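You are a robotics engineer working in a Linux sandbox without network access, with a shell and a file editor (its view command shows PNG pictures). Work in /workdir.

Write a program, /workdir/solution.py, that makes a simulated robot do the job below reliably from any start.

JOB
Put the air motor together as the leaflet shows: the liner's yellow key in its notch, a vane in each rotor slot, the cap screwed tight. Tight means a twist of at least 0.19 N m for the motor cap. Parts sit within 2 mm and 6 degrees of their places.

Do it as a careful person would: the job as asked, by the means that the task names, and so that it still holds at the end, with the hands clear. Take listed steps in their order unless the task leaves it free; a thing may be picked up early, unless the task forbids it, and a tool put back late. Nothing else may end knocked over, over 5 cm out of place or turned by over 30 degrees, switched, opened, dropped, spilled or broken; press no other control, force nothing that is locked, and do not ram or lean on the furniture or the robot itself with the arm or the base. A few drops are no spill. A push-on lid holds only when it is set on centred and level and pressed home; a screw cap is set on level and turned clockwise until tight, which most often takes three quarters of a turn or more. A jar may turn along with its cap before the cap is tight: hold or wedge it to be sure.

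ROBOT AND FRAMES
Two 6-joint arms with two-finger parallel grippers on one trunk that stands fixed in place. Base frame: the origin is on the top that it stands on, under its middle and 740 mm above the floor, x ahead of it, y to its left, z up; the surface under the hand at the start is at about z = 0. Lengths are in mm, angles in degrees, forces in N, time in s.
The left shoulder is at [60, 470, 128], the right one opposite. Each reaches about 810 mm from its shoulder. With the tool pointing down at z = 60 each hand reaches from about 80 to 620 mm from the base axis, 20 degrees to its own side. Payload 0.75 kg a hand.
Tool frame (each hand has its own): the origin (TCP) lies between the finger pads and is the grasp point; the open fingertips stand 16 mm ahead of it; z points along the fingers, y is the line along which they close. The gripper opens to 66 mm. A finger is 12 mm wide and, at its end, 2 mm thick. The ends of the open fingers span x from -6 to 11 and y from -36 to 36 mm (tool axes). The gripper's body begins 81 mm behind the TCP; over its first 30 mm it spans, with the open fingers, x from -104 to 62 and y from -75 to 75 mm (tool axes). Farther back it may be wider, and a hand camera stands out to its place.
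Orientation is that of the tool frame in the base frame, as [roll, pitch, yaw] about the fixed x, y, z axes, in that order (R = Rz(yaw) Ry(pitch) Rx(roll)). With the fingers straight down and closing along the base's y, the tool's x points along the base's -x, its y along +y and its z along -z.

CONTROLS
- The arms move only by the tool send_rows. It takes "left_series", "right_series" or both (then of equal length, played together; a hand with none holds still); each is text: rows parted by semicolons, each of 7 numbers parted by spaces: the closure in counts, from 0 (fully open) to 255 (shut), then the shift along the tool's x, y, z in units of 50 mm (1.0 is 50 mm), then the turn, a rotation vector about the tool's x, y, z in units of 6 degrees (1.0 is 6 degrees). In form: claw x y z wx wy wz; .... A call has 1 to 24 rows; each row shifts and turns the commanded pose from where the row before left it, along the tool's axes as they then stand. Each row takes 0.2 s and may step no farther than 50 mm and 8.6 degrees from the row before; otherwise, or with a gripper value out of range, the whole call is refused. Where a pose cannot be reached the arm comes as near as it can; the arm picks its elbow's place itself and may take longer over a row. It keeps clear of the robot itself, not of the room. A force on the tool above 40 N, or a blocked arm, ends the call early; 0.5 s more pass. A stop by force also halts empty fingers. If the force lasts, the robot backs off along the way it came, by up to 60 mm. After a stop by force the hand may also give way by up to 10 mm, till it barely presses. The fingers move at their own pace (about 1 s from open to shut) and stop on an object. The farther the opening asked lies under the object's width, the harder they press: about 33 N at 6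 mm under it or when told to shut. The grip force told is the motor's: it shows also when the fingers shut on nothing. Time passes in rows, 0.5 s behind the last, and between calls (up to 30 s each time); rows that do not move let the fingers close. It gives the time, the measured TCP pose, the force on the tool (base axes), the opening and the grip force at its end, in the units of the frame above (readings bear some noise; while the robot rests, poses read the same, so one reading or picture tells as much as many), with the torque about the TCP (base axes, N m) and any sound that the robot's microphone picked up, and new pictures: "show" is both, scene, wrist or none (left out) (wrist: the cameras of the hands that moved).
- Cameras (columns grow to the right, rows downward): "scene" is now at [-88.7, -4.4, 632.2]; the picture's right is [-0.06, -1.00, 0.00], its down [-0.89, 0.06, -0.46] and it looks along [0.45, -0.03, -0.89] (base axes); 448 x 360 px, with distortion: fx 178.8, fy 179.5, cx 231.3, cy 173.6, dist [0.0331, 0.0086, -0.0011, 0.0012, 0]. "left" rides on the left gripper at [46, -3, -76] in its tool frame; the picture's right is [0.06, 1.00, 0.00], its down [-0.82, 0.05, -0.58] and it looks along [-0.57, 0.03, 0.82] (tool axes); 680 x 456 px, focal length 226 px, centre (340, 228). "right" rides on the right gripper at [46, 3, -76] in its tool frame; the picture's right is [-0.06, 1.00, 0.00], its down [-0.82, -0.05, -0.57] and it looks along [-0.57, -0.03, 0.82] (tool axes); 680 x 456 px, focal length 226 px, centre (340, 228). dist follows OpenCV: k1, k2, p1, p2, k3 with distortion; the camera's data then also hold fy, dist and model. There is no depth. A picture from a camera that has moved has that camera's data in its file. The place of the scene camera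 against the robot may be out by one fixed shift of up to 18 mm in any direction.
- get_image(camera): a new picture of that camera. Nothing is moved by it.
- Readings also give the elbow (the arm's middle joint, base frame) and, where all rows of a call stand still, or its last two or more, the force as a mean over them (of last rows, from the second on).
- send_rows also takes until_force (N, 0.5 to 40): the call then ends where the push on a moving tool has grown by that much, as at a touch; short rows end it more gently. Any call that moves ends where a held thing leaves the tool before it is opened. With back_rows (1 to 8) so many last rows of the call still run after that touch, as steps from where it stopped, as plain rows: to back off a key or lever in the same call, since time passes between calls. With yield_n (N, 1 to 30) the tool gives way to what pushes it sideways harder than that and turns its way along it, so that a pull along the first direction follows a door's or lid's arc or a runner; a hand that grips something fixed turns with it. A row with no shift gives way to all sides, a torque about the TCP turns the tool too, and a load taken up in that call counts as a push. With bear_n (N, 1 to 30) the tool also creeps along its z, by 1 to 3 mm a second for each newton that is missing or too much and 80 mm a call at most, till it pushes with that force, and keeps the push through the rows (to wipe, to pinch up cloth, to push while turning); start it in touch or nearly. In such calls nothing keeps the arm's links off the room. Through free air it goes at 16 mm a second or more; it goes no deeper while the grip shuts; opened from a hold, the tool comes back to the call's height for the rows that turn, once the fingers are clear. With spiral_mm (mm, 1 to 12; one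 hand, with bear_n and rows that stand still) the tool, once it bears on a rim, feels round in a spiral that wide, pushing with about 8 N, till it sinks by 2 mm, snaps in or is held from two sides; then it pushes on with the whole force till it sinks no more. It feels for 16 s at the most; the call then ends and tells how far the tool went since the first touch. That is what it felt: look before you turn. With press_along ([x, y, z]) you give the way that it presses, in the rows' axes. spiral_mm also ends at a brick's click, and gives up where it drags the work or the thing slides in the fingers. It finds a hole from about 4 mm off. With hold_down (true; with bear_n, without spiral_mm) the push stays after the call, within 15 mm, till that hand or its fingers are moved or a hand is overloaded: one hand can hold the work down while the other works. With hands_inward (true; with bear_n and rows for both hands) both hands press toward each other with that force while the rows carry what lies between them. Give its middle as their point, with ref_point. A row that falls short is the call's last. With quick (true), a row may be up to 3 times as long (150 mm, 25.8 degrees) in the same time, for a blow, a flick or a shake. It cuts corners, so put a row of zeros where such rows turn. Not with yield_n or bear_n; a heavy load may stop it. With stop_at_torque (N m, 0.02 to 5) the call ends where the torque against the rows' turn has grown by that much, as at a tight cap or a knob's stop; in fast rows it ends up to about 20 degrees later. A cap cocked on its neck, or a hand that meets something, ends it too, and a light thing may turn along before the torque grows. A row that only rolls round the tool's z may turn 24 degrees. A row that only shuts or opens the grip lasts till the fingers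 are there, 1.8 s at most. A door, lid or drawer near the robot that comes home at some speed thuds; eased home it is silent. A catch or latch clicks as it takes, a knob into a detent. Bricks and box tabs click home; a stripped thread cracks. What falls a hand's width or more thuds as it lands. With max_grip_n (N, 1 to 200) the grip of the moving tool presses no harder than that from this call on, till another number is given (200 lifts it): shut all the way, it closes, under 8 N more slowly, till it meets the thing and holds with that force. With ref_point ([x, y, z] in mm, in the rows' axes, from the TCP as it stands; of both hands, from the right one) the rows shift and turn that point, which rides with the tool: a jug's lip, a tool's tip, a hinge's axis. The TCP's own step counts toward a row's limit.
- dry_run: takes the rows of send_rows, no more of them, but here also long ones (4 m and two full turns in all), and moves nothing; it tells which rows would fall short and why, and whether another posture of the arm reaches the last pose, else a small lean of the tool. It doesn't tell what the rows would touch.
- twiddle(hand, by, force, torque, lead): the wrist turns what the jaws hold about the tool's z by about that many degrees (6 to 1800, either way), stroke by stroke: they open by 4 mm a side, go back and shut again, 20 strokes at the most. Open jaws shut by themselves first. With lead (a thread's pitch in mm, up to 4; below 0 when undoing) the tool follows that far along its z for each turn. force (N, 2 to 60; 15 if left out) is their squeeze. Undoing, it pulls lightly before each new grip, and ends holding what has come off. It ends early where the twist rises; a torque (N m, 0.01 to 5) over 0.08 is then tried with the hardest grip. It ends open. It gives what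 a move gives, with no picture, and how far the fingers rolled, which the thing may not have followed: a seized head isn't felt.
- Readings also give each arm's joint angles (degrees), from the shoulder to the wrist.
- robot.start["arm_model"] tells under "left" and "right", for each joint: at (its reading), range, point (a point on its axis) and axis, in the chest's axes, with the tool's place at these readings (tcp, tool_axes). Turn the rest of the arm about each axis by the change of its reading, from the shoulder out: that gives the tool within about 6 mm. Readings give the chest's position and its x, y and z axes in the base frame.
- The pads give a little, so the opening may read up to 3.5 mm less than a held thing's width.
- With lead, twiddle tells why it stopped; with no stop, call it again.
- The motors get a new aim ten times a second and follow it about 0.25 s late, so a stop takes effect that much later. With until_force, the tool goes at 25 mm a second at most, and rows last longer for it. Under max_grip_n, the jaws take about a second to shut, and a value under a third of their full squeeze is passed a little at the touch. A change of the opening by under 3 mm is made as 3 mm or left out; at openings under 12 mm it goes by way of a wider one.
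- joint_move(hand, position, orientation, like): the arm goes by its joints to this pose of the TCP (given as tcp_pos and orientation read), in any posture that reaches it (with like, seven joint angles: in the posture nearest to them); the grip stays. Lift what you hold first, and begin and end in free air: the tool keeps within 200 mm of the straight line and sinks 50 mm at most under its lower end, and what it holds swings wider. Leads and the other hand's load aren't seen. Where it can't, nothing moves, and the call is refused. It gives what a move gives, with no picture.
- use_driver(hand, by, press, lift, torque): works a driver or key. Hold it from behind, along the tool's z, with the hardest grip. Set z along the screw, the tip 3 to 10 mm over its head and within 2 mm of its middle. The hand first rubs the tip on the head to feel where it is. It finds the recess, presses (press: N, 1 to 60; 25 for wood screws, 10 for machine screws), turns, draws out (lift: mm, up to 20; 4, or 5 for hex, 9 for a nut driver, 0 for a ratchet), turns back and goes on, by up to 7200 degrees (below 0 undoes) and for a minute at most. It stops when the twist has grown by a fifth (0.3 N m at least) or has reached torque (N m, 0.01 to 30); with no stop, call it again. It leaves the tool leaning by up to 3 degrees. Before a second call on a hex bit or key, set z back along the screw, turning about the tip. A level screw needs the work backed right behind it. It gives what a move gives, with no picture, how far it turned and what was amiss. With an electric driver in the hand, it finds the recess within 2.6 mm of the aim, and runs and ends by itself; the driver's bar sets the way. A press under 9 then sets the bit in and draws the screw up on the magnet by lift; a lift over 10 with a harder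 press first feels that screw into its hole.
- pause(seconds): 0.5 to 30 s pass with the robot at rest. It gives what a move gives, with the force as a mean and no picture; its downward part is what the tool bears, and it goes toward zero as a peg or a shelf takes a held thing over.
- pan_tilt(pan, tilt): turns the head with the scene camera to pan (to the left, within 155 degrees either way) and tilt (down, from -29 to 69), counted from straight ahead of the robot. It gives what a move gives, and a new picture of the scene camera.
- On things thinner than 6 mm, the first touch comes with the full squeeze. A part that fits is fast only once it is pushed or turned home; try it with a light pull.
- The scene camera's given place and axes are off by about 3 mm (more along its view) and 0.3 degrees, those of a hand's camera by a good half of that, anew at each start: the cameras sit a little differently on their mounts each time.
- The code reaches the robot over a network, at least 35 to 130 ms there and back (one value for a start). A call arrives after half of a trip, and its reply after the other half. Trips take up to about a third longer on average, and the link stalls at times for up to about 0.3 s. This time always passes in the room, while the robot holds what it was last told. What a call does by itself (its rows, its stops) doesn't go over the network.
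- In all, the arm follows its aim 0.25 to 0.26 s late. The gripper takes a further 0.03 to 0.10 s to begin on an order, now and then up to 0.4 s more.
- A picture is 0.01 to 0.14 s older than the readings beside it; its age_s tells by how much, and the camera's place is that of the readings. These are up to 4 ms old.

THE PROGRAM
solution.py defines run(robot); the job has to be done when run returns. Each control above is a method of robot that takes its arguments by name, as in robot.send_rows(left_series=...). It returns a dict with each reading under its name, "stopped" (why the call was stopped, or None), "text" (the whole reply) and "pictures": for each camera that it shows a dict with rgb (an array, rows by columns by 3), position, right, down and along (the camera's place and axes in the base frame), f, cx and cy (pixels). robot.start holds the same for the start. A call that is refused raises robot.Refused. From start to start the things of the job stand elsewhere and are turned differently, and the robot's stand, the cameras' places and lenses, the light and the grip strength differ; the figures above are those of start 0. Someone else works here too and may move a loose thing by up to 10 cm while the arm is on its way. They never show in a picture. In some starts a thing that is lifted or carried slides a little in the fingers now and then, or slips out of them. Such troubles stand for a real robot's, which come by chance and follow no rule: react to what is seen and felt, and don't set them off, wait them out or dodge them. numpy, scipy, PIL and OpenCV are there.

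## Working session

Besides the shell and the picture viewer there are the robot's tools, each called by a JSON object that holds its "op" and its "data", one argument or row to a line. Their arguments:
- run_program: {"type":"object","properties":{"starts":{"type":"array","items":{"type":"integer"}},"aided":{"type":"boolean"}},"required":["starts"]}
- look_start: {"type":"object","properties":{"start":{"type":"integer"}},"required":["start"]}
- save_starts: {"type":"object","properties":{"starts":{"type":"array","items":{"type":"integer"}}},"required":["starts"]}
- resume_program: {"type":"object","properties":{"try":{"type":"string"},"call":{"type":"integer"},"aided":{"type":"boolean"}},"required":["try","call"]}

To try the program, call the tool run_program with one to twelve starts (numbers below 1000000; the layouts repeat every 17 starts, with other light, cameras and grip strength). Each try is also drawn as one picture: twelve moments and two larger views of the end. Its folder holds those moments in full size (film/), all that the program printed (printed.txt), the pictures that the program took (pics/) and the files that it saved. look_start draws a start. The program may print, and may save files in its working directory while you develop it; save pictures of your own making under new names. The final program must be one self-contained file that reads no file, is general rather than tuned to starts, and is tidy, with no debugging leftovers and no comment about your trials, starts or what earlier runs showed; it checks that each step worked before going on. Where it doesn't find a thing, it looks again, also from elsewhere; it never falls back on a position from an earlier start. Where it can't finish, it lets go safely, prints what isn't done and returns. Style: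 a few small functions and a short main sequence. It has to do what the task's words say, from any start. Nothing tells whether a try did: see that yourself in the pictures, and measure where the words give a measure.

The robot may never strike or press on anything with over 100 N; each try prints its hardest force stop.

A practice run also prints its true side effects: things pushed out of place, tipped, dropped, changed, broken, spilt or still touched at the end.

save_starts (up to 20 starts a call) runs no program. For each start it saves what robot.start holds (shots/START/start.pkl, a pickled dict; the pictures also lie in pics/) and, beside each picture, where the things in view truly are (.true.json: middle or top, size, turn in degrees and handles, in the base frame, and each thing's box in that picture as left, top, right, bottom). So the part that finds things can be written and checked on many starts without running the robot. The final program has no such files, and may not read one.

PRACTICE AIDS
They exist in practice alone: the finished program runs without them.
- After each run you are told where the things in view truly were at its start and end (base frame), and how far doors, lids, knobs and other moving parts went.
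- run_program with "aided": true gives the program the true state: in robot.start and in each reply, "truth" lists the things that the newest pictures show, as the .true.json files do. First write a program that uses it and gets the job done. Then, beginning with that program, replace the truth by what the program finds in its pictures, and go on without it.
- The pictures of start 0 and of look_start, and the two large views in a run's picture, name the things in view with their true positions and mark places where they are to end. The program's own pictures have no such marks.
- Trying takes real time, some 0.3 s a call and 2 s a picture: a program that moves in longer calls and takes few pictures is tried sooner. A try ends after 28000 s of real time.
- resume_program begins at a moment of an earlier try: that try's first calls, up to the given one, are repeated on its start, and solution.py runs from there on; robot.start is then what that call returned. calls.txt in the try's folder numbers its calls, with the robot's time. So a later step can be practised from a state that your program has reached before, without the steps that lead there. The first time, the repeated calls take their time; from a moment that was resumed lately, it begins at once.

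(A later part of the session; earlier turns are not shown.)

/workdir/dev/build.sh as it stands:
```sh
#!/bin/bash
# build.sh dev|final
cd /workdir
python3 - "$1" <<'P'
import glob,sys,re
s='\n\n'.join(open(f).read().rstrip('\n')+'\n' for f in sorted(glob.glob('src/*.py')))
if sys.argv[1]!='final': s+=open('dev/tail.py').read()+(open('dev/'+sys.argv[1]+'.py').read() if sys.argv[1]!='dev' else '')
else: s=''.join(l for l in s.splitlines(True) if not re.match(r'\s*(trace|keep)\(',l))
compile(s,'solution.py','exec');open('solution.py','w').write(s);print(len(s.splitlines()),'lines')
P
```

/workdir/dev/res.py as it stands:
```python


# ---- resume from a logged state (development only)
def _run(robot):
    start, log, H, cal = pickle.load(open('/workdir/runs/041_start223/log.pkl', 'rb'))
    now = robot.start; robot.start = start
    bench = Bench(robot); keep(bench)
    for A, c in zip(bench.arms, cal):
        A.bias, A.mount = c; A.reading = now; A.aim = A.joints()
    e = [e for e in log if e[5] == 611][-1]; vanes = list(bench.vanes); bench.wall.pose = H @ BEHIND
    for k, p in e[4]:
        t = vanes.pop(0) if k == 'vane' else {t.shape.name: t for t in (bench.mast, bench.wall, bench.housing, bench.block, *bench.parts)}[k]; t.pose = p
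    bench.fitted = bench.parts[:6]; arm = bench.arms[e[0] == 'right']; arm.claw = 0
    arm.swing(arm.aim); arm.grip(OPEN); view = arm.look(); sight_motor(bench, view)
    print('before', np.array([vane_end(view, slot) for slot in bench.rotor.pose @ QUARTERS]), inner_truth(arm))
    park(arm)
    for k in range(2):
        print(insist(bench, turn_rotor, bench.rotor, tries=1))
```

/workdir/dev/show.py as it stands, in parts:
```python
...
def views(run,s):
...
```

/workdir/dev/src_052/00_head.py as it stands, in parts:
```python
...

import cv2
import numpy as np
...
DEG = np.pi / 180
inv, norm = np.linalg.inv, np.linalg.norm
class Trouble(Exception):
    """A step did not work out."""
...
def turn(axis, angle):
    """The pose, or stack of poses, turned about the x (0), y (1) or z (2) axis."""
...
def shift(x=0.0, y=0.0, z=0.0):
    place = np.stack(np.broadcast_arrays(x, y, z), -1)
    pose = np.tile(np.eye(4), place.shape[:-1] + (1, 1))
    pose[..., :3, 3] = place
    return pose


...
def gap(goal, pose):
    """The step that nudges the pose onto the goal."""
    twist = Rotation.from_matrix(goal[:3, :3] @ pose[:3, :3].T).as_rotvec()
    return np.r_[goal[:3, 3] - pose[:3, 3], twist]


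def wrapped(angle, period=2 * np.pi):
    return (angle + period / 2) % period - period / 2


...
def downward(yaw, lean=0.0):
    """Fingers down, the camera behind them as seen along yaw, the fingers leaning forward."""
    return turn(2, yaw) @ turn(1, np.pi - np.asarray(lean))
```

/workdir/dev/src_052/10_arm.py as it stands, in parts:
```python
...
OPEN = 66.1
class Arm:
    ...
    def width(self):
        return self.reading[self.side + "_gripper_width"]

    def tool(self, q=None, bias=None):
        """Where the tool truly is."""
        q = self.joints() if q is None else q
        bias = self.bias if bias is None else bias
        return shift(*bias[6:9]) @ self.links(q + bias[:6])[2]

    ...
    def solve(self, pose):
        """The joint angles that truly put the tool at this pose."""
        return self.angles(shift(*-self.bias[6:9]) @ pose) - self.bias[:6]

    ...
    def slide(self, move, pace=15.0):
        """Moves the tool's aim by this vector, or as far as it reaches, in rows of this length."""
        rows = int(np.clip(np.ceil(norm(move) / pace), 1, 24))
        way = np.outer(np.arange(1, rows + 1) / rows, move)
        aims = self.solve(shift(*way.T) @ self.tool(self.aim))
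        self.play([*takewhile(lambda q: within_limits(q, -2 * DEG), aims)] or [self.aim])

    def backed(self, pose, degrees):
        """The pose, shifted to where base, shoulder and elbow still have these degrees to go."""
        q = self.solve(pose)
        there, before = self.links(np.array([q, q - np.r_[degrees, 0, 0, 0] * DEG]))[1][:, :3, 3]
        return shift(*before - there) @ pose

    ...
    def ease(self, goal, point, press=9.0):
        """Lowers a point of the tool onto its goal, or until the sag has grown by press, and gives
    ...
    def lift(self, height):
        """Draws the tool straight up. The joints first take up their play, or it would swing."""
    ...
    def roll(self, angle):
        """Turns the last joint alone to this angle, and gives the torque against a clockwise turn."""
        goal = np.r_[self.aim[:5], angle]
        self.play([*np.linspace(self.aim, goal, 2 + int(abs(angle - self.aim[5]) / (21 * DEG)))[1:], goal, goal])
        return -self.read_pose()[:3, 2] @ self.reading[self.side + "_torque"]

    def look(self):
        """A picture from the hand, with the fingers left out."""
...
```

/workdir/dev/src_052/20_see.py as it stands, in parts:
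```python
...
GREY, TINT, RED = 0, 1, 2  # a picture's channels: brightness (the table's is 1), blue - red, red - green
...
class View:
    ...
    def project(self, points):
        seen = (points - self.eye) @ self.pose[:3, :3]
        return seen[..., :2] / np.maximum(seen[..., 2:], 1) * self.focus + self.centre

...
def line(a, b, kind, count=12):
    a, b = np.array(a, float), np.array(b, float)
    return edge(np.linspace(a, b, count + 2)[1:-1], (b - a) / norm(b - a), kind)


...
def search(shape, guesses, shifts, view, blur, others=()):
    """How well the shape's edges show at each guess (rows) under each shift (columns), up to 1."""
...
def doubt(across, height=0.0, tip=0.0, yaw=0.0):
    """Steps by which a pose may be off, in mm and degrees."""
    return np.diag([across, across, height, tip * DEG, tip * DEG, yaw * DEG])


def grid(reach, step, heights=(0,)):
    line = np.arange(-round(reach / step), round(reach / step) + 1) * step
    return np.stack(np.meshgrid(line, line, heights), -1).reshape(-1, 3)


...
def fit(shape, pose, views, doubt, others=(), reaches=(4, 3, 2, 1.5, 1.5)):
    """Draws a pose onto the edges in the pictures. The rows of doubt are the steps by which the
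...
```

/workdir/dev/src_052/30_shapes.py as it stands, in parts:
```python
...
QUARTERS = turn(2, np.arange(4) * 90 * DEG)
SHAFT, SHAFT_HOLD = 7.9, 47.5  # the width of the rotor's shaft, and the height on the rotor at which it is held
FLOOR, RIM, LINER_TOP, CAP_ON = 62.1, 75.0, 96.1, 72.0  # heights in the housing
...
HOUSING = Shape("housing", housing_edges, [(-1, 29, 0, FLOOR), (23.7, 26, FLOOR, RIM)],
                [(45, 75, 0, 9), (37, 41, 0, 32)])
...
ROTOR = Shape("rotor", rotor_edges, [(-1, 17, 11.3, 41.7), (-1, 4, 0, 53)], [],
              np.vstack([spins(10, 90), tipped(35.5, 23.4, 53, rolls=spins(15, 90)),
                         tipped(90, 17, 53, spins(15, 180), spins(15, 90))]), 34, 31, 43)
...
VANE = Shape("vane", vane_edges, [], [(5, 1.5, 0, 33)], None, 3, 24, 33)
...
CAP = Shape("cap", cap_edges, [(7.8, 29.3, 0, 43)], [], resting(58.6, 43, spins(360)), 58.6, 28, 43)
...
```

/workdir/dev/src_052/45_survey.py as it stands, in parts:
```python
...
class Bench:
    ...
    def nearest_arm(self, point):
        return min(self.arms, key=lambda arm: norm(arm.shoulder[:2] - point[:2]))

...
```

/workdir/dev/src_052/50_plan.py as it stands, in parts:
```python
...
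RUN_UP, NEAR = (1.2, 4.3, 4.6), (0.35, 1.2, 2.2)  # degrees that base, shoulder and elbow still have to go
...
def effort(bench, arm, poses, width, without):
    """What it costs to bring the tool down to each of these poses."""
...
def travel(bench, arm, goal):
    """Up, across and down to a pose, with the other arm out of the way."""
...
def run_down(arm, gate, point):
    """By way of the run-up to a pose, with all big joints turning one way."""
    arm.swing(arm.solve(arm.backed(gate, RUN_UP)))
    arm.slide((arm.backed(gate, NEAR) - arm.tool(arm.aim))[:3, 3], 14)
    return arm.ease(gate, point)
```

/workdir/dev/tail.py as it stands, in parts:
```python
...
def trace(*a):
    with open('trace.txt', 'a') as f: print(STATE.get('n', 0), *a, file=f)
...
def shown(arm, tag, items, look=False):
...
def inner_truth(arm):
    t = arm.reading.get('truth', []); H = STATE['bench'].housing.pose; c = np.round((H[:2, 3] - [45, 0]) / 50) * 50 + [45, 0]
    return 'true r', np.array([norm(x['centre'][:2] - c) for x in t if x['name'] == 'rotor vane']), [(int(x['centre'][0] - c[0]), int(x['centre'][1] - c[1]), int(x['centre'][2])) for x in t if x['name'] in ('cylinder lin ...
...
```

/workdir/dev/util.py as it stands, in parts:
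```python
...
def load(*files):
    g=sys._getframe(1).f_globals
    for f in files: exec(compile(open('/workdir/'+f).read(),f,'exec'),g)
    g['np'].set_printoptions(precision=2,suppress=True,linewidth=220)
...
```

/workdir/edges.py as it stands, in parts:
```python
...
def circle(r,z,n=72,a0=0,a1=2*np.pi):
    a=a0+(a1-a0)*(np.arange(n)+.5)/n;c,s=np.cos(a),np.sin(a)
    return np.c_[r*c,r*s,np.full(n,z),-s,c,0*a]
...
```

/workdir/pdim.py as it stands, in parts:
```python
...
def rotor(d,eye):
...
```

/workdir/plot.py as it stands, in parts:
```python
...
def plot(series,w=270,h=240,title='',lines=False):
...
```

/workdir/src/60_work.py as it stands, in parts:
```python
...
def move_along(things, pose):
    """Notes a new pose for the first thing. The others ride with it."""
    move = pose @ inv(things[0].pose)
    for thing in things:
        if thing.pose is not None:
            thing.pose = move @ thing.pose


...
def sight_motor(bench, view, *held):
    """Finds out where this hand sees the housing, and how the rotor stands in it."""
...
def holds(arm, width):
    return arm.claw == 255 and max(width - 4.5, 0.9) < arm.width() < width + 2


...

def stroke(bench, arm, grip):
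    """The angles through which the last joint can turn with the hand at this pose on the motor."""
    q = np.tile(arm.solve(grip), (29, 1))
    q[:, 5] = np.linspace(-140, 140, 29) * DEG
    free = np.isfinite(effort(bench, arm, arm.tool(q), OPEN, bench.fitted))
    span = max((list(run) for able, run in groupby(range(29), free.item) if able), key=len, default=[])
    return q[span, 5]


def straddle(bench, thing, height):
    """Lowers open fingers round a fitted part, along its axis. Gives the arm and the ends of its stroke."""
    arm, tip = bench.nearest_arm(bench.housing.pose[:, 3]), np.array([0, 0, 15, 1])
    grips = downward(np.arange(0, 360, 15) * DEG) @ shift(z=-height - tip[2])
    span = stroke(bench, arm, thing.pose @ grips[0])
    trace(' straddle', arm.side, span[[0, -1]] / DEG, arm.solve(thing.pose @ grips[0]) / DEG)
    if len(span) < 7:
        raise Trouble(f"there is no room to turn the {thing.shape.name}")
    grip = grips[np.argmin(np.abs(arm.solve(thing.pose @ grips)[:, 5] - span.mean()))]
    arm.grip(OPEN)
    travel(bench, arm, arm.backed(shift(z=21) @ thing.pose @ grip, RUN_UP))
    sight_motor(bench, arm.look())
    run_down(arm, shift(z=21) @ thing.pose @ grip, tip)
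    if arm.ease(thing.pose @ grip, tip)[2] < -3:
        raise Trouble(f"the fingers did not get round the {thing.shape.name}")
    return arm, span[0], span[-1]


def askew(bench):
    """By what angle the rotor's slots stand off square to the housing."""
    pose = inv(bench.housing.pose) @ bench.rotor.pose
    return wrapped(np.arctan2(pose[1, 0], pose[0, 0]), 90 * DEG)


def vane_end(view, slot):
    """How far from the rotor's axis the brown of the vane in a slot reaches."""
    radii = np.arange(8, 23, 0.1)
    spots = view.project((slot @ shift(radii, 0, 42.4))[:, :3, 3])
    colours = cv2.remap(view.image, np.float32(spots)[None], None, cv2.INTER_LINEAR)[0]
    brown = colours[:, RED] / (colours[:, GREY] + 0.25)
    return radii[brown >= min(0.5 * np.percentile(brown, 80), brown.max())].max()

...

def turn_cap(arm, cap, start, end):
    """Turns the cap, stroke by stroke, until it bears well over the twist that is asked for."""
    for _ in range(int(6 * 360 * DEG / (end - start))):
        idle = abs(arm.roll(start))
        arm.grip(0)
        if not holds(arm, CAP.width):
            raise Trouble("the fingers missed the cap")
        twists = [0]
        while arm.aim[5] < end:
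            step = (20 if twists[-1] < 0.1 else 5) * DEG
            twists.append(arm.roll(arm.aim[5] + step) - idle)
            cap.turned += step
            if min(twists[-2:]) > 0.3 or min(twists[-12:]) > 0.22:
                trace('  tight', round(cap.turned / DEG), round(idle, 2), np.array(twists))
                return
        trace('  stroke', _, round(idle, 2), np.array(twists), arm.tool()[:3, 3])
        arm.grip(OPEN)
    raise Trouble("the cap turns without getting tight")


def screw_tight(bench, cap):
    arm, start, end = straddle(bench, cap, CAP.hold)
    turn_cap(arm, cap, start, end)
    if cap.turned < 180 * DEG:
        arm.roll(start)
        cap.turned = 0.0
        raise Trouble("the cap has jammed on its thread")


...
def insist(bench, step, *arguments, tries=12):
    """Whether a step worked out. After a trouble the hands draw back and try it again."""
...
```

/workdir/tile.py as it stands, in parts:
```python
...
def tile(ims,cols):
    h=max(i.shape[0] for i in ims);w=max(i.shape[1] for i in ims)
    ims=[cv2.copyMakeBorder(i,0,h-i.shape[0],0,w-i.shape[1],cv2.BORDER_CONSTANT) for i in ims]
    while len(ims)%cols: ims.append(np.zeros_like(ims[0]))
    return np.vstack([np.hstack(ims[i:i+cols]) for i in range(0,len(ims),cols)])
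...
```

```bash
cd /workdir; cp dev/src_052/60_work.py src/60_work.py; grep -v "ease" runs/052_*/trace.txt | cut -c1-220; python3 - <<'P'
s=open('/workdir/src/60_work.py').read()
a=s.index('def stroke(bench'); b=s.index('def turn_cap(')
s=s[:a]+'''def stroke(bench, arm, grip):
    """The angles through which the last joint can turn with the hand at this pose on the motor."""
    q = np.tile(arm.solve(grip), (29, 1))
    q[:, 5] = np.linspace(-140, 140, 29) * DEG
    free = np.isfinite(effort(bench, arm, arm.tool(q), OPEN, bench.fitted))
    span = max((list(run) for able, run in groupby(range(29), free.item) if able), key=len, default=[])
    return q[span, 5]


def straddle(bench, thing, spot, share):
    """Lowers open fingers round a fitted part to a spot in the housing's frame, with the last joint at this
    share of its stroke. Gives the arm and the ends of that stroke."""
    housing, tip = bench.housing, np.array([0, 0, 15, 1])
    arm, grips = bench.nearest_arm(housing.pose[:, 3]), spot @ downward(np.arange(0, 360, 10) * DEG) @ shift(z=-tip[2])
    span = stroke(bench, arm, housing.pose @ grips[0])
    trace(' straddle', arm.side, span[[0, -1]] / DEG, arm.solve(housing.pose @ grips[0]) / DEG)
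    if len(span) < 7:
        raise Trouble(f"there is no room to turn the {thing.shape.name}")
    grip = grips[np.argmin(np.abs(arm.solve(housing.pose @ grips)[:, 5] - np.quantile(span, share)))]
    arm.grip(OPEN)
    travel(bench, arm, arm.backed(shift(z=21) @ housing.pose @ grip, RUN_UP))
    sight_motor(bench, arm.look())
    run_down(arm, shift(z=21) @ housing.pose @ grip, tip)
    if arm.ease(housing.pose @ grip, tip)[2] < -3:
        raise Trouble(f"the fingers did not get round the {thing.shape.name}")
    return arm, span[0], span[-1]


def askew(bench):
    """By what angle the rotor's slots stand off square to the housing."""
    pose = inv(bench.housing.pose) @ bench.rotor.pose
    return wrapped(np.arctan2(pose[1, 0], pose[0, 0]), 90 * DEG)


def vane_end(view, slot):
    """How far from the rotor's axis the brown of the vane in a slot reaches."""
    radii = np.arange(8, 23, 0.1)
    spots = view.project((slot @ shift(radii, 0, 42.4))[:, :3, 3])
    colours = cv2.remap(view.image, np.float32(spots)[None], None, cv2.INTER_LINEAR)[0]
    brown = colours[:, RED] / (colours[:, GREY] + 0.25)
    return radii[brown >= min(0.5 * np.percentile(brown, 80), brown.max())].max()


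BIAS = [1.0]


def turn_rotor(bench, rotor):
    """One clockwise stroke on the rotor's shaft, to where it stands square. Gives the picture after it."""
    arm, _, end = straddle(bench, rotor, shift(-BIAS[0], 0, FLOOR - 9.8 + SHAFT_HOLD), 0)
    arm.roll(arm.aim[5] + 8 * DEG)  # takes up the joint's play
    arm.grip(0)
    trace('  shaft', arm.width(), gap(arm.tool() @ shift(z=15), rotor.pose)[:3], 'askew', askew(bench) / DEG)
    if not holds(arm, SHAFT):
        raise Trouble("the fingers missed the rotor's shaft")
    angles = askew(bench) + np.arange(4, 0, -1) * 90 * DEG
    angle = next(iter(angles[angles < end - arm.aim[5]]), end - arm.aim[5])
    twist = arm.roll(arm.aim[5] + angle)
    trace('  turned', angle / DEG, twist, gap(arm.tool() @ shift(z=15), rotor.pose)[:3], arm.reading[arm.side + '_force'])
    move_along([rotor, *bench.vanes], rotor.pose @ turn(2, -angle))
    rotor.turned += angle
    arm.grip(SHAFT + 10)
    arm.lift(30)
    arm.grip(OPEN)
    view = arm.look()
    sight_motor(bench, view)
    ends = [vane_end(view, slot) for slot in rotor.pose @ QUARTERS]
    trace(' vane ends', np.array(ends), 'askew', round(askew(bench) / DEG, 1), shown(arm, 'spun', [(ROTOR, rotor.pose)]), inner_truth(arm))
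    return view


'''+s[b:]
s=s.replace("straddle(bench, cap, CAP.hold)","straddle(bench, cap, shift(z=CAP_ON + CAP.hold), 0.5)")
open('/workdir/src/60_work.py','w').write(s)
P
grep -n "turned" src/4*.py src/2*.py | head; sed -n '/^class Bench/,/^def /p' src/45_survey.py src/40_calib.py; sed -n '/^def park/,/^$/p;/^def rise/,/^$/p;/^def hover/,/^$/p' src/*.py
```

```text
3   housing 0.84 [-0.07  0.05  0.05  0.   -0.01  0.06]
3   rotor 0.59 [ 0.18  0.07 -0.03  0.   -0.01  1.22]
5  straddle left [-140.  140.] [ -63.33   36.62   56.77    0.84   87.17 -133.27]
9   housing 0.87 [ 0.14 -0.23  0.1  -0.    0.    0.03]
9   rotor 0.69 [ 0.03  0.28  0.01 -0.   -0.01 -2.2 ]
23   before -24.47775597465136 
26   shaft 7.4 [ 1.35  1.15 43.81]
27   turned 0.07816373683481531 [-0.55 -1.36 43.43] [3.1, -8.0, 7.8]
31   shaft 7.4 [ 1.46  0.49 43.52]
32   turned 0.023439613675248095 [-0.45 -0.96 43.23] [-0.4, -0.1, 2.3]
40    slack 7 [ 1.19  0.52  5.2  -0.04 -0.2  -0.01]
41    lift [ 1.24  0.54 33.31 -0.15 -0.28  0.01]
42   housing 0.84 [ 0.04 -0.01 -0.38 -0.01  0.    0.  ]
42   rotor 0.68 [-0.18 -0.01  0.06 -0.01  0.   20.04]
42  vane ends [17.5 16.7 19.1 19.7] askew 20.0 T[295, 0, 79] y20 t0 ('true r', array([11.7 , 11.7 , 13.93, 13.93]), [(0, 0, 79), (-1, 0, 79)])
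42 TROUBLE the vanes are not all home
42  straddle left [-140.  140.] [ -63.32   36.61   56.84    0.84   87.11 -175.62]
47   housing 0.86 [-0.05  0.18  0.06 -0.    0.    0.02]
47   rotor 0.68 [-0.06 -0.04  0.04  0.   -0.   -0.04]
61   before 19.995377825712545 
64   shaft 7.4 [ 1.42  0.61 44.23]
65   turned 0.06864954211940105 [ 0.5  -0.89 44.15] [1.3, -6.2, 6.0]
69   shaft 45.4 [ 0.48  0.94 41.92]
69 TROUBLE the fingers missed the rotor's shaft
69 end 52 robot 51
src/45_survey.py:17:        self.turned = 0.0  # how far it has been screwed on
class Bench:
    """The arms, and all that is known about the table."""

    def __init__(self, robot):
        self.robot, self.arms = robot, [Arm(robot, "left"), Arm(robot, "right")]
        self.mast, self.wall, self.housing = Thing(MAST, np.eye(4)), Thing(WALL), Thing(HOUSING)
        self.rotor, self.liner, self.plate, self.cap, self.block = map(Thing, (ROTOR, LINER, PLATE, CAP, BLOCK))
        self.vanes, self.fitted = [Thing(VANE) for _ in range(4)], []
        self.parts = [self.rotor, self.liner, *self.vanes, self.plate, self.cap]
        self.heights = np.zeros(CELLS.shape[:2])  # how high unknown things may stand in each cell
        self.scene_offset = None

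    def things(self, *without):
        return [thing for thing in (self.mast, self.wall, self.housing, self.block, *self.parts)
                if thing.pose is not None and thing.arm is None and thing not in without]

    def nearest_arm(self, point):
        return min(self.arms, key=lambda arm: norm(arm.shoulder[:2] - point[:2]))

    def loose(self, things):
        return [thing for thing in things if thing not in self.fitted and thing.arm is None]


def cells(points):
def hover(arm, pose):
    """The pose raised above all things on the table, and drawn in as far as the arm needs."""
    inward = np.append(arm.shoulder[:2] - pose[:2, 3], 0)
    moves = np.outer(np.arange(0, 200, 10), inward / norm(inward)) + [0, 0, max(195 - pose[2, 3], 0)]
    poses = shift(*moves.T) @ pose
    return poses[np.argmax(within_limits(arm.solve(poses)))]

def rise(arm):
    here = arm.tool(arm.aim)
    if here[2, 3] < 190:
        arm.slide((hover(arm, here) - here)[:3, 3], 20)

def park(arm):
    """Up, and out of the way."""
    rest = arm.solve(shift(300, 420 * arm.sign, 270) @ downward(0))
    if norm(rest - arm.aim) > 10 * DEG:
        rise(arm)
        arm.swing(rest)
```

```bash
cd /workdir; python3 - <<'P'
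s=open('dev/res.tpl').read()
s=s.replace("""    for k in range(2):
        print(insist(bench, turn_rotor, bench.rotor, tries=1))""","""    for k in range(3):
        turn_rotor(bench, bench.rotor)""")
open('dev/res.tpl','w').write(s)
P
sed 's/@RUN@/041_start223/;s/@N@/611/' dev/res.tpl > dev/res.py; dev/build.sh res
```

```text
1582 lines
```

{"op": "resume_program", "data": {
  "try": "041_start223",
  "call": 611,
  "aided": true
}}

```text
start 223: the program ran to its end; ended at 836 s after 99 calls; force stops 0; side effects: none; picture: runs/054_start223/film.png
truly, at the start (base frame, mm): slotted rotor middle [443.0, -28.0, 27.0], turned -49.0 degrees; rotor vane middle [391.0, 138.0, 21.0], turned 29.0 degrees; rotor vane middle [409.0, 107.0, 21.0], turned 29.0 degrees; rotor vane middle [426.0, 75.0, 21.0], turned 29.0 degrees; rotor vane middle [444.0, 44.0, 21.0], turned 29.0 degrees; cylinder liner middle [172.0, -275.0, 17.0], turned 147.0 degrees; brass end plate middle [372.0, -284.0, 5.0], turned -154.0 degrees; motor cap middle [271.0, -120.0, 22.0], turned -136.0 degrees; vane block middle [401.0, 121.0, 8.0], turned -61.0 degrees; leaflet middle [635.0, -113.0, 133.0], turned -89.0 degrees
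truly, at the end (base frame, mm): slotted rotor middle [295.0, 0.0, 79.0], turned 91.0 degrees; rotor vane middle [283.0, 0.0, 79.0], turned 6.0 degrees; rotor vane middle [295.0, -14.0, 79.0], turned 97.0 degrees; rotor vane middle [294.0, 14.0, 79.0], turned 97.0 degrees; rotor vane middle [309.0, 1.0, 79.0], turned 7.0 degrees; cylinder liner middle [293.0, 0.0, 79.0], turned -90.0 degrees; brass end plate middle [372.0, -284.0, 5.0], turned -154.0 degrees; motor cap middle [271.0, -120.0, 22.0], turned -136.0 degrees; vane block middle [402.0, 121.0, 8.0], turned -61.0 degrees; leaflet middle [635.0, -113.0, 133.0], turned -89.0 degrees; torch middle [665.0, -470.0, 22.0], turned -105.0 degrees
before [17.8 17.4 18.3 19.8] ('true r', array([12.53, 12.08, 15.23, 13.  ]), [(0, 0, 79), (-1, 0, 79)])
```

```bash
cd /workdir; grep -v "ease" runs/054_*/trace.txt | cut -c1-220; cat dev/show.py | head -50
```

```text
3   housing 0.86 [ 0.11  0.24 -0.03  0.   -0.01  0.06]
3   rotor 0.57 [ 0.2   0.07 -0.03 -0.   -0.01  1.21]
5  straddle left [-140.  140.] [-63.41  36.5   57.02   0.85  87.05 -65.64]
9   housing 0.84 [ 0.07 -0.11  0.66  0.   -0.   -0.02]
9   rotor 0.6 [-0.19 -0.17 -0.02  0.01 -0.   -2.47]
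24   shaft 7.4 [-0.42  0.33 44.27] askew -24.767023379809036
25   turned 245.23297662019098 0.04002697075269357 [-0.43  0.29 43.98] [-1.0, 0.2, 2.9]
33    slack 7 [ 0.5   0.61  3.91 -0.1  -0.1  -0.01]
34    lift [ 1.04 -0.85 34.92 -0.4  -0.3   0.01]
36   housing 0.85 [-0.21 -0.27 -0.68  0.01  0.   -0.06]
36   rotor 0.68 [ 0.01  0.02  0.03  0.   -0.   13.91]
36  vane ends [17.6 19.3 18.7 18.1] askew 13.9 T[295, 0, 79] y104 t0 ('true r', array([12.37, 14.32, 12.37, 13.34]), [(0, 0, 79), (-1, 0, 79)])
36  straddle left [-140.  140.] [-63.45  36.58  56.87   0.85  87.12 -65.6 ]
41   housing 0.79 [ 0.21 -0.2   0.53  0.   -0.   -0.02]
41   rotor 0.59 [-0.17  0.03 -0.06 -0.01 -0.01  0.  ]
55   shaft 7.4 [ 0.13  0.94 46.35] askew 13.91004672939755
56   turned 193.91004672939755 0.04591436091717818 [ 0.11  0.11 46.25] [-5.9, 10.9, -0.2]
65    slack 8 [ 1.29  0.03  5.2  -0.11 -0.3  -0.01]
66    lift [ 1.34 -0.04 35.52 -0.4  -0.33 -0.1 ]
68   housing 0.85 [-0.18  0.53 -0.23 -0.    0.   -0.02]
68   rotor 0.65 [ 0.49  0.33 -0.02  0.    0.02  9.45]
68  vane ends [18.6 18.1 17.3 19.5] askew 9.5 T[295, 0, 79] y-81 t0 ('true r', array([13.34, 13.15, 14.14, 12.17]), [(0, 0, 79), (-1, 0, 79)])
68  straddle left [-140.  140.] [-63.43  36.51  56.94   0.85  87.13 -65.53]
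73   housing 0.78 [ 0.07 -0.02  0.52  0.   -0.   -0.01]
73   rotor 0.62 [-0.33 -0.26 -0.07 -0.   -0.01  0.11]
87   shaft 7.6 [-0.23  0.51 43.73] askew 9.556579943136521
88   turned 189.5565799431365 0.020244425586760893 [-0.11  0.51 43.53] [0.1, 0.7, 1.4]
96    slack 7 [ 0.19 -0.58  6.01 -0.2  -0.11  0.08]
97    lift [ 0.64 -1.24 37.13 -0.53 -0.24 -0.01]
99   housing 0.77 [-0.03  0.01 -0.22  0.    0.    0.  ]
99   rotor 0.65 [ 0.07  0.04 -0.01  0.    0.01  1.31]
99  vane ends [17.4 18.8 19.2 18.8] askew 1.3 T[295, 0, 79] y91 t0 ('true r', array([12.  , 14.  , 14.04, 14.04]), [(0, 0, 79), (-2, 0, 79)])
99 end 83 robot 82
from util import *
load('src/00_head.py','src/10_arm.py','src/20_see.py','src/30_shapes.py')
SH={s.name:s for s in (MAST,HOUSING,BLOCK,ROTOR,LINER,VANE,PLATE,CAP)}
def views(run,s):
    start,log,H,cal=pickle.load(open(f'runs/{run}_start{s}/log.pkl','rb'))
    arms={}
    for k,side in enumerate(('left','right')):
        A=arms[side]=Arm(Fake(start),side);A.bias=cal[k][0];A.mount=cal[k][1]
    out=[]
    for e in log:
        if e[0]=='scene':
            p=e[1]
            if p['rgb'].ndim<3: p['rgb']=cv2.imdecode(p['rgb'],1)
            v=View(p,shift(*(e[2] if len(e)>2 and int(run)>22 else (0,0,0)))@camera_pose(p),np.median(p['rgb'][100:200,140:300],(0,1)));v.rgb=p['rgb'];v.name='scene';v.t=None;v.truth=[];v.n=e[-1] if int(run)>22 else 0
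        else:
            A=arms[e[0]];A.reading=A.reading|e[2];p=e[2]['pictures'][A.side]
            if p['rgb'].ndim<3: p['rgb']=cv2.imdecode(p['rgb'],1)
            v=View(p,A.camera(),A.white);v.rgb=p['rgb'];v.name=e[1];v.t=e[3] if len(e)>3 else None;v.truth=e[2].get('truth',[]);v.tool=A.tool();v.side=A.side;v.width=A.width()
            if len(e)>5: v.things=[(SH[n],q) for n,q in e[4] if n in SH];v.n=e[5];v.items=[(SH.get(n,VANE),q) for n,q in e[3]]
            for sg in (1,-1): v.cover(carry(A.tool(),finger_outline(A.width(),sg)),3)
        v.start=s;out.append(v)
    return H,out
if __name__=='__main__':   # show.py run start n n n ...
    H,V=views(sys.argv[1],sys.argv[2]);ns=[int(a) for a in sys.argv[3:]];ims=[]
    for v in V:
        if v.n in ns:
            if getattr(v,'items',None): ims.append(draw(v,[(s,p,[t for t in v.things if norm(t[1]-p)>8]) for s,p in v.items],box=(220,165),scale=2,label=f'{v.n} {v.name}'))
            else: ims.append(cv2.resize(v.rgb[...,::-1],(440,330),interpolation=cv2.INTER_AREA))
    cv2.imwrite('view/a.png',tile(ims,min(3,len(ims))))
```

```bash
cd /workdir; ls runs | sed 's/_start.*//' | uniq -c | tail -22 | tr '\n' ' '; cat > dev/radial2.py <<'P'
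from show import *
import re
rows=[]
for d in sorted(glob.glob('runs/0[345][0-9]_start*/log.pkl')):
    run,s=d[5:8],d.split('start')[1].split('/')[0]
    if not re.match(sys.argv[1],run): continue
    H,V=views(run,s);T=open(d[:-7]+'trace.txt').read().split('\n')
    c=np.round((H[:2,3]-[45,0])/50)*50+[45,0]
    for i,v in enumerate(V):
        if v.name=='done' and v.items[0][0] is VANE:
            p=v.items[0][1];t=[x for x in v.truth if x['name']=='rotor vane' and x['centre'][2]>70]
            if not t: continue
            rotor=[q for sh,q in v.things if sh is ROTOR][0]
            w=p[:2,3]-rotor[:2,3];w/=norm(w)
            x=max(t,key=lambda x:(np.array(x['centre'][:2])-c)@w);r=(np.array(x['centre'][:2])-c)@w
            if r<9: continue
            k=[j for j,l in enumerate(T) if l.startswith(f'{v.n}  done')][0];g=[j for j in range(k) if ' gate ' in T[j]][-1]
            vec=lambda l:np.array(re.search(r'\[(.*?)\]',l)[1].split(),float)
            E=[vec(l) for l in T[g:k] if 'ease' in l];gate=vec(T[g]);h=[x for x in V[:i] if x.name=='held'][-1]
            tr=[x for x in h.truth if x['name']=='rotor vane' and x['centre'][2]>100]
            hr=[q for sh,q in h.things if sh is ROTOR][0];hh=[q for sh,q in h.things if sh is HOUSING][0];hv=h.items[0][1]
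            others=[t for t in h.things if t[0] is not ROTOR and t[0] is not VANE]+[(VANE,hv)]
            W=np.r_[w,0]
            class Th:
                def __init__(s,a): s.shape,s.pose=a
            fr=fit(ROTOR,hr,[h],doubt(0.7,0.3,0.1,5),[Th(o) for o in others] if 0 else others)
            fh=fit(HOUSING,hh,[h],doubt(0.7,0.7,0.02,0.2),[o for o in h.things if o[0] is not HOUSING]+[(VANE,hv)])
            sh=np.array([60,470 if h.side=='left' else -470]);ar=(c-sh)/norm(c-sh)
            held=inv(h.tool)@hv
            rows.append((int(run),int(s),v.n,r,np.degrees(np.arctan2(w[1],w[0])),(hv[:2,3]+16.5*hv[:2,2]-hr[:2,3])@w,-E[-1][:2]@w,-gate[:2]@w,
               (np.array(tr[0]['centre'][:2])-c)@w if tr else np.nan,tr[0]['tilt'] if tr else np.nan,np.sign(h.tool[:3,0]@W),np.degrees(np.arcsin(h.tool[:3,2]@W)),ar@w,
               -(fr.pose-hr)[:2,3]@w,fr.share,-(fh.pose-hh)[:2,3]@w,fh.share,np.degrees(hv[:3,2]@W),(hr-hh)[:2,3]@w,h.side=='left',tr[0]['centre'][2]-hv[2,3]-16.5 if tr else np.nan,len(E),-E[-1][2]))
np.save('/tmp/rad_'+sys.argv[2]+'.npy',np.array(rows,float));print(len(rows))
P
cd dev; cd ..; time python3 dev/radial2.py '04[0-7]|053' a; sed -n 1,40p dev/util.py
```

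```text
      1 033      12 034      12 035       6 036       6 037       6 038      12 039      12 040       8 041       4 042      12 043      12 044       1 045       1 046       8 047       1 048      12 049       1 050       1 051       1 052      12 053       1 054 208
import sys,pickle,json,glob,time
sys.path.insert(0,'/workdir')
from tile import tile
def load(*files):
    g=sys._getframe(1).f_globals
    for f in files: exec(compile(open('/workdir/'+f).read(),f,'exec'),g)
    g['np'].set_printoptions(precision=2,suppress=True,linewidth=220)
class Fake:
    def __init__(s,start): s.start=start
def draw(view,items,box=None,scale=3,rgb=None,label='',G=None):
    import numpy as np,cv2
    g=G or sys._getframe(1).f_globals
    pts=[]
    for shape,pose,others in items:
        rows=g['visible_edges'](shape,pose,view,others);P=g['carry'](pose,rows[:,:3]);sp,n=view.normals(P,rows[:,3:6]@pose[:3,:3].T)
        ok=view.free[view.pixels(sp)]>0
        if ok.any():
            o,st=view.seek(sp[ok],n[ok],rows[ok,6:],1.5);pts.append(np.c_[sp[ok],(st>.025)&(np.abs(o)<.9)])
    pts=np.vstack(pts) if pts else np.zeros((0,3))
    if rgb is None: rgb=view.rgb
    if box is None or len(box)==2:
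        w,h=box or (200,150);c=(pts[:,:2].min(0)+pts[:,:2].max(0))/2 if len(pts) else np.array([340,150])
        box=(int(np.clip(c[0]-w/2,0,rgb.shape[1]-w)),int(np.clip(c[1]-h/2,0,rgb.shape[0]-h)),w,h)
    x,y,w,h=box
    im=cv2.resize((255*(rgb[y:y+h,x:x+w,::-1]/255.)**.8).astype(np.uint8),None,fx=scale,fy=scale,interpolation=cv2.INTER_CUBIC)
    for u,v,k in pts: cv2.circle(im,tuple(np.int32(((np.array([u-x,v-y])+.5)*scale-.5)*8)),8,(0,255,0) if k else (0,0,255),-1,16,3)
    cv2.putText(im,label,(4,14),0,.5,(0,255,255),1);return im
real	1m30.393s
user	1m27.318s
sys	0m2.971s
```

```bash
cd /workdir; cat > /tmp/an.py <<'P'
import numpy as np,sys
import matplotlib;matplotlib.use('Agg');import matplotlib.pyplot as plt
np.set_printoptions(precision=2,suppress=True,linewidth=220)
A=np.load('/tmp/rad_a.npy');N='run s n r ang est ease gate true tilt cam lean arm drot srot dhous shous etilt rotoff left dz nE endz'.split();D=dict(zip(N,A.T));globals().update(D)
err=true-est
def reg(y,names,sel):
    X=np.column_stack([np.ones(len(y))]+[eval(k) for k in names])[sel];y=y[sel];ok=np.isfinite(y);X,y=X[ok],y[ok]
    b=np.linalg.lstsq(X,y,rcond=None)[0];res=y-X@b;se=res.std()*np.sqrt(np.diag(np.linalg.inv(X.T@X)))
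    print(len(y),'sd',y.std().round(2),'->',res.std().round(2),' '.join(f'{k}={v:.2f}±{e:.2f}' for k,v,e in zip(['1']+names,b,se)))
al=np.ones(len(r),bool);u=run<50
print('left share',left.mean())
reg(err,['cam','lean','arm','drot','dhous','rotoff','np.cos(ang/57.3)','np.sin(ang/57.3)','dz*cam'],al)
reg(err,['dhous','rotoff'],al)
reg(err,['drot','rotoff'],al)
reg(gate,['cam','lean','arm','np.cos(ang/57.3)','np.sin(ang/57.3)'],al)
reg(ease,['cam','lean','arm','np.cos(ang/57.3)','np.sin(ang/57.3)','gate'],al)
reg(r,['true','ease-gate'],u)
for a0 in (-25,65,155,-115):
    m=np.abs((ang-a0+180)%360-180)<45
    print(a0,m.sum(),*[f'{k} {np.nanmean(eval(k)[m]):.2f}±{np.nanstd(eval(k)[m]):.2f}' for k in 'r err gate ease cam lean arm tilt endz'.split()])
fig,ax=plt.subplots(2,2,figsize=(13,9))
for a,a0 in zip(ax.ravel(),(-25,65,155,-115)):
    m=np.abs((ang-a0+180)%360-180)<45
    for sel,c in ((u,'b'),(~u,'r')): a.plot((true+ease-gate)[m&sel],r[m&sel]+np.random.randn((m&sel).sum())*.04,c+'.')
    a.set_title(f'{a0}');a.grid();a.set_xlim(9,15.5);a.set_ylim(10.5,15.5)
plt.savefig('view/a.png',dpi=80)
P
python3 /tmp/an.py
```

```text
Traceback (most recent call last):
  File "/tmp/an.py", line 2, in <module>
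    import matplotlib;matplotlib.use('Agg');import matplotlib.pyplot as plt
    ^^^^^^^^^^^^^^^^^
ModuleNotFoundError: No module named 'matplotlib'
```

```bash
cd /workdir; python3 - <<'P'
s=open('/tmp/an.py').read()
s=s.replace("import matplotlib;matplotlib.use('Agg');import matplotlib.pyplot as plt","import cv2")
s=s[:s.index('fig,ax')]+'''
im=np.full((800,1100,3),255,np.uint8)
for i,a0 in enumerate((-25,65,155,-115)):
    m=np.abs((ang-a0+180)%360-180)<45;ox,oy=i%2*550+30,i//2*400+370
    P=lambda x,y:(int(ox+(x-9)*75),int(oy-(y-10.5)*70))
    for x in range(9,16): cv2.line(im,P(x,10.5),P(x,15.5),(220,)*3);cv2.putText(im,str(x),P(x,10.2),0,.4,0)
    for y in range(11,16): cv2.line(im,P(9,y),P(15.5,y),(220,)*3);cv2.putText(im,str(y),P(8.65,y),0,.4,0)
    cv2.putText(im,str(a0),P(9.1,15.2),0,.6,0)
    for sel,c in ((u,(255,0,0)),(~u,(0,0,255))):
        for x,y in zip((true+ease-gate)[m&sel],r[m&sel]):
            if np.isfinite(x): cv2.circle(im,P(x,y+np.random.randn()*.04),3,c,-1)
cv2.imwrite('view/a.png',im)
'''
open('/tmp/an.py','w').write(s)
P
python3 /tmp/an.py
```

```text
left share 0.9278846153846154
208 sd 0.71 -> 0.45 1=-0.13±0.04 cam=0.11±0.09 lean=-0.02±0.00 arm=-0.15±0.15 drot=0.52±0.22 dhous=0.49±0.22 rotoff=0.55±0.10 np.cos(ang/57.3)=0.18±0.06 np.sin(ang/57.3)=-0.16±0.10 dz*cam=0.17±0.04
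208 sd 0.71 -> 0.55 1=-0.18±0.04 dhous=0.99±0.17 rotoff=0.93±0.10
208 sd 0.71 -> 0.58 1=-0.14±0.04 drot=0.39±0.16 rotoff=1.02±0.10
208 sd 0.64 -> 0.43 1=0.03±0.03 cam=0.10±0.08 lean=-0.01±0.00 arm=-0.37±0.14 np.cos(ang/57.3)=-0.00±0.06 np.sin(ang/57.3)=0.08±0.09
208 sd 0.62 -> 0.51 1=0.19±0.04 cam=-0.09±0.10 lean=0.02±0.00 arm=-0.28±0.17 np.cos(ang/57.3)=0.34±0.07 np.sin(ang/57.3)=0.08±0.11 gate=0.21±0.08
164 sd 0.85 -> 0.8 1=8.36±0.98 true=0.32±0.08 ease-gate=0.40±0.09
-25 52 r 12.29±1.06 err -0.49±0.66 gate -0.46±0.51 ease 0.47±0.71 cam -0.96±0.27 lean 10.99±12.41 arm 0.67±0.16 tilt 2.10±1.16 endz 0.44±0.55
65 52 r 12.72±0.80 err 0.30±0.53 gate 0.54±0.42 ease 0.48±0.38 cam 0.85±0.53 lean -9.13±10.29 arm -0.67±0.25 tilt 1.56±0.99 endz 0.22±0.78
155 52 r 11.96±0.54 err 0.08±0.57 gate 0.40±0.43 ease -0.09±0.47 cam 0.92±0.38 lean -5.84±11.41 arm -0.63±0.21 tilt 1.81±0.92 endz 0.25±0.65
-115 52 r 12.07±0.84 err -0.47±0.73 gate -0.35±0.51 ease 0.01±0.63 cam -0.73±0.68 lean 6.31±13.48 arm 0.54±0.50 tilt 1.63±1.18 endz 0.46±0.57
```

View /workdir/view/a.png

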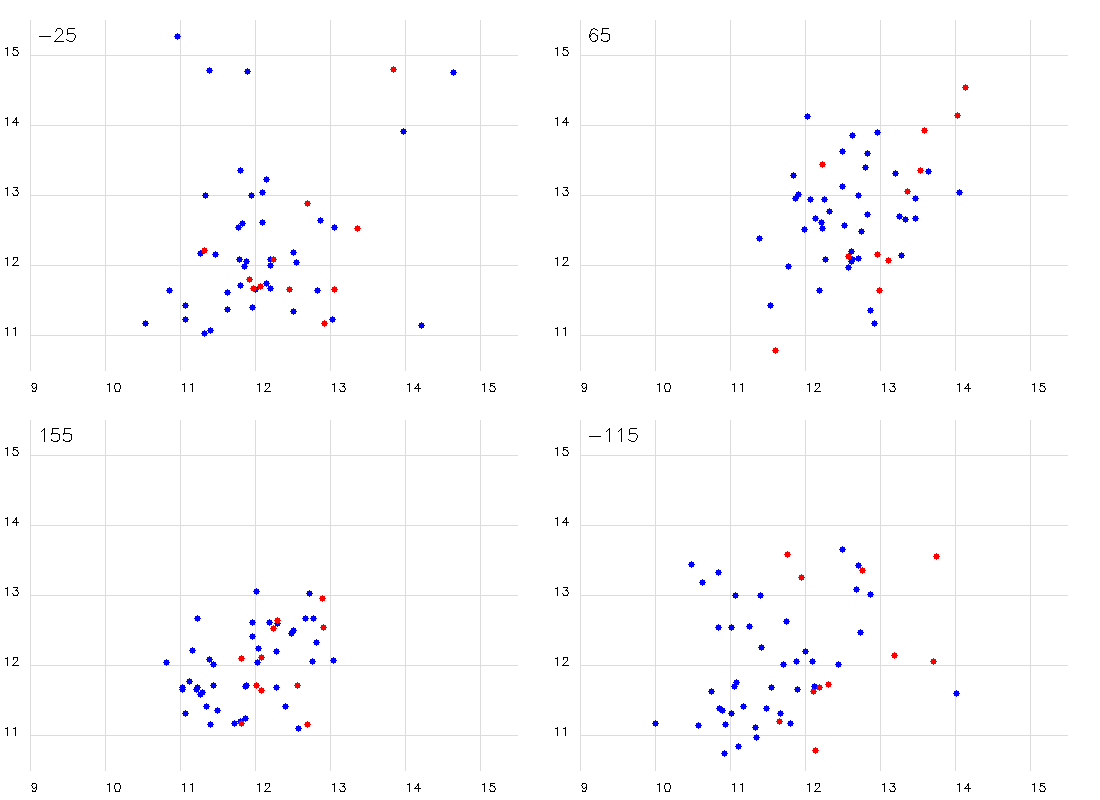

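```bash
cd /workdir; python3 - <<'P'
s=open('dev/res.tpl').read()
a=s.index("    for k in range(3):")
s=s[:a]+'''    for k in range(3):
        slot = (bench.rotor.pose @ QUARTERS)[np.argmax([p[0, 0] for p in bench.rotor.pose @ QUARTERS])]
        drag(bench, arm, slot, (0, 0.8, -0.8)[k])


def drag(bench, arm, slot, dy):
    corner = shift(8.3, 0, 15.5)
    rel = inv(bench.rotor.pose) @ slot @ shift(17.5, dy, 42.8) @ downward(0, 15 * DEG) @ inv(corner)
    options = [rel, inv(bench.rotor.pose) @ slot @ shift(17.5, dy, 42.8) @ downward(np.pi, -15 * DEG) @ inv(shift(-1.6, 0, 15.5))]
    costs = effort(bench, arm, bench.rotor.pose @ np.array(options), 10, bench.fitted)
    rel = options[np.argmin(costs)]
    point = (corner if np.argmin(costs) == 0 else shift(-1.6, 0, 15.5))[:, 3]
    trace('costs', costs, [(bench.rotor.pose @ o @ np.array([[8.3, 0, 15.5, 1], [-1.6, 0, 15.5, 1]]).T).T for o in options])
    arm.grip(OPEN)
    travel(bench, arm, arm.backed(shift(z=14) @ bench.rotor.pose @ rel, RUN_UP))
    sight_motor(bench, arm.look())
    arm.grip(0)
    run_down(arm, shift(z=14) @ bench.rotor.pose @ rel, point)
    arm.ease(shift(z=-6) @ bench.rotor.pose @ rel, point, 6)
    trace('down', inv(slot) @ arm.tool() @ point, shown(arm, 'down', [], look=True), inner_truth(arm))
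    for k in range(4):
        arm.slide(-2 * slot[:3, 0], 1)
        arm.look()
        trace('drag', inv(slot) @ arm.tool() @ point, arm.reading[arm.side + '_force'], shown(arm, 'drag', [], look=True), [(x['centre'], x['tilt'], x['yaw']) for x in arm.reading['truth'] if x['name'] == 'rotor vane' and x['centre'][0] > 302])
    arm.lift(30); arm.grip(OPEN)
    view = arm.look(); sight_motor(bench, view)
    trace('after', np.array([vane_end(view, slot) for slot in bench.rotor.pose @ QUARTERS]), shown(arm, 'after', []), inner_truth(arm))
'''
open('dev/drag.tpl','w').write(s)
P
sed 's/@RUN@/041_start223/;s/@N@/611/' dev/drag.tpl > dev/res.py; dev/build.sh res
```

```text
1607 lines
```

{"op": "resume_program", "data": {
  "try": "041_start223",
  "call": 611,
  "aided": true
}}

```text
start 223: the program ran to its end; ended at 839 s after 131 calls; force stops 0; side effects: none; picture: runs/055_start223/film.png
truly, at the start (base frame, mm): slotted rotor middle [443.0, -28.0, 27.0], turned -49.0 degrees; rotor vane middle [391.0, 138.0, 21.0], turned 29.0 degrees; rotor vane middle [409.0, 107.0, 21.0], turned 29.0 degrees; rotor vane middle [426.0, 75.0, 21.0], turned 29.0 degrees; rotor vane middle [444.0, 44.0, 21.0], turned 29.0 degrees; cylinder liner middle [172.0, -275.0, 17.0], turned 147.0 degrees; brass end plate middle [372.0, -284.0, 5.0], turned -154.0 degrees; motor cap middle [271.0, -120.0, 22.0], turned -136.0 degrees; vane block middle [401.0, 121.0, 8.0], turned -61.0 degrees; leaflet middle [635.0, -113.0, 133.0], turned -89.0 degrees
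truly, at the end (base frame, mm): slotted rotor middle [295.0, 0.0, 79.0], turned -24.0 degrees; rotor vane middle [300.0, 11.0, 79.0], turned -115.0 degrees; rotor vane middle [284.0, 5.0, 79.0], turned -23.0 degrees; rotor vane middle [306.0, -5.0, 79.0], turned -24.0 degrees; rotor vane middle [289.0, -12.0, 79.0], turned -114.0 degrees; cylinder liner middle [293.0, 0.0, 79.0], turned -89.0 degrees; brass end plate middle [372.0, -284.0, 5.0], turned -154.0 degrees; motor cap middle [271.0, -120.0, 22.0], turned -136.0 degrees; vane block middle [402.0, 121.0, 8.0], turned -61.0 degrees; leaflet middle [635.0, -113.0, 133.0], turned -89.0 degrees; torch middle [665.0, -470.0, 22.0], turned -105.0 degrees
before [17.8 17.4 18.3 19.8] ('true r', array([12.53, 12.08, 15.23, 13.  ]), [(0, 0, 79), (-1, 0, 79)])
```

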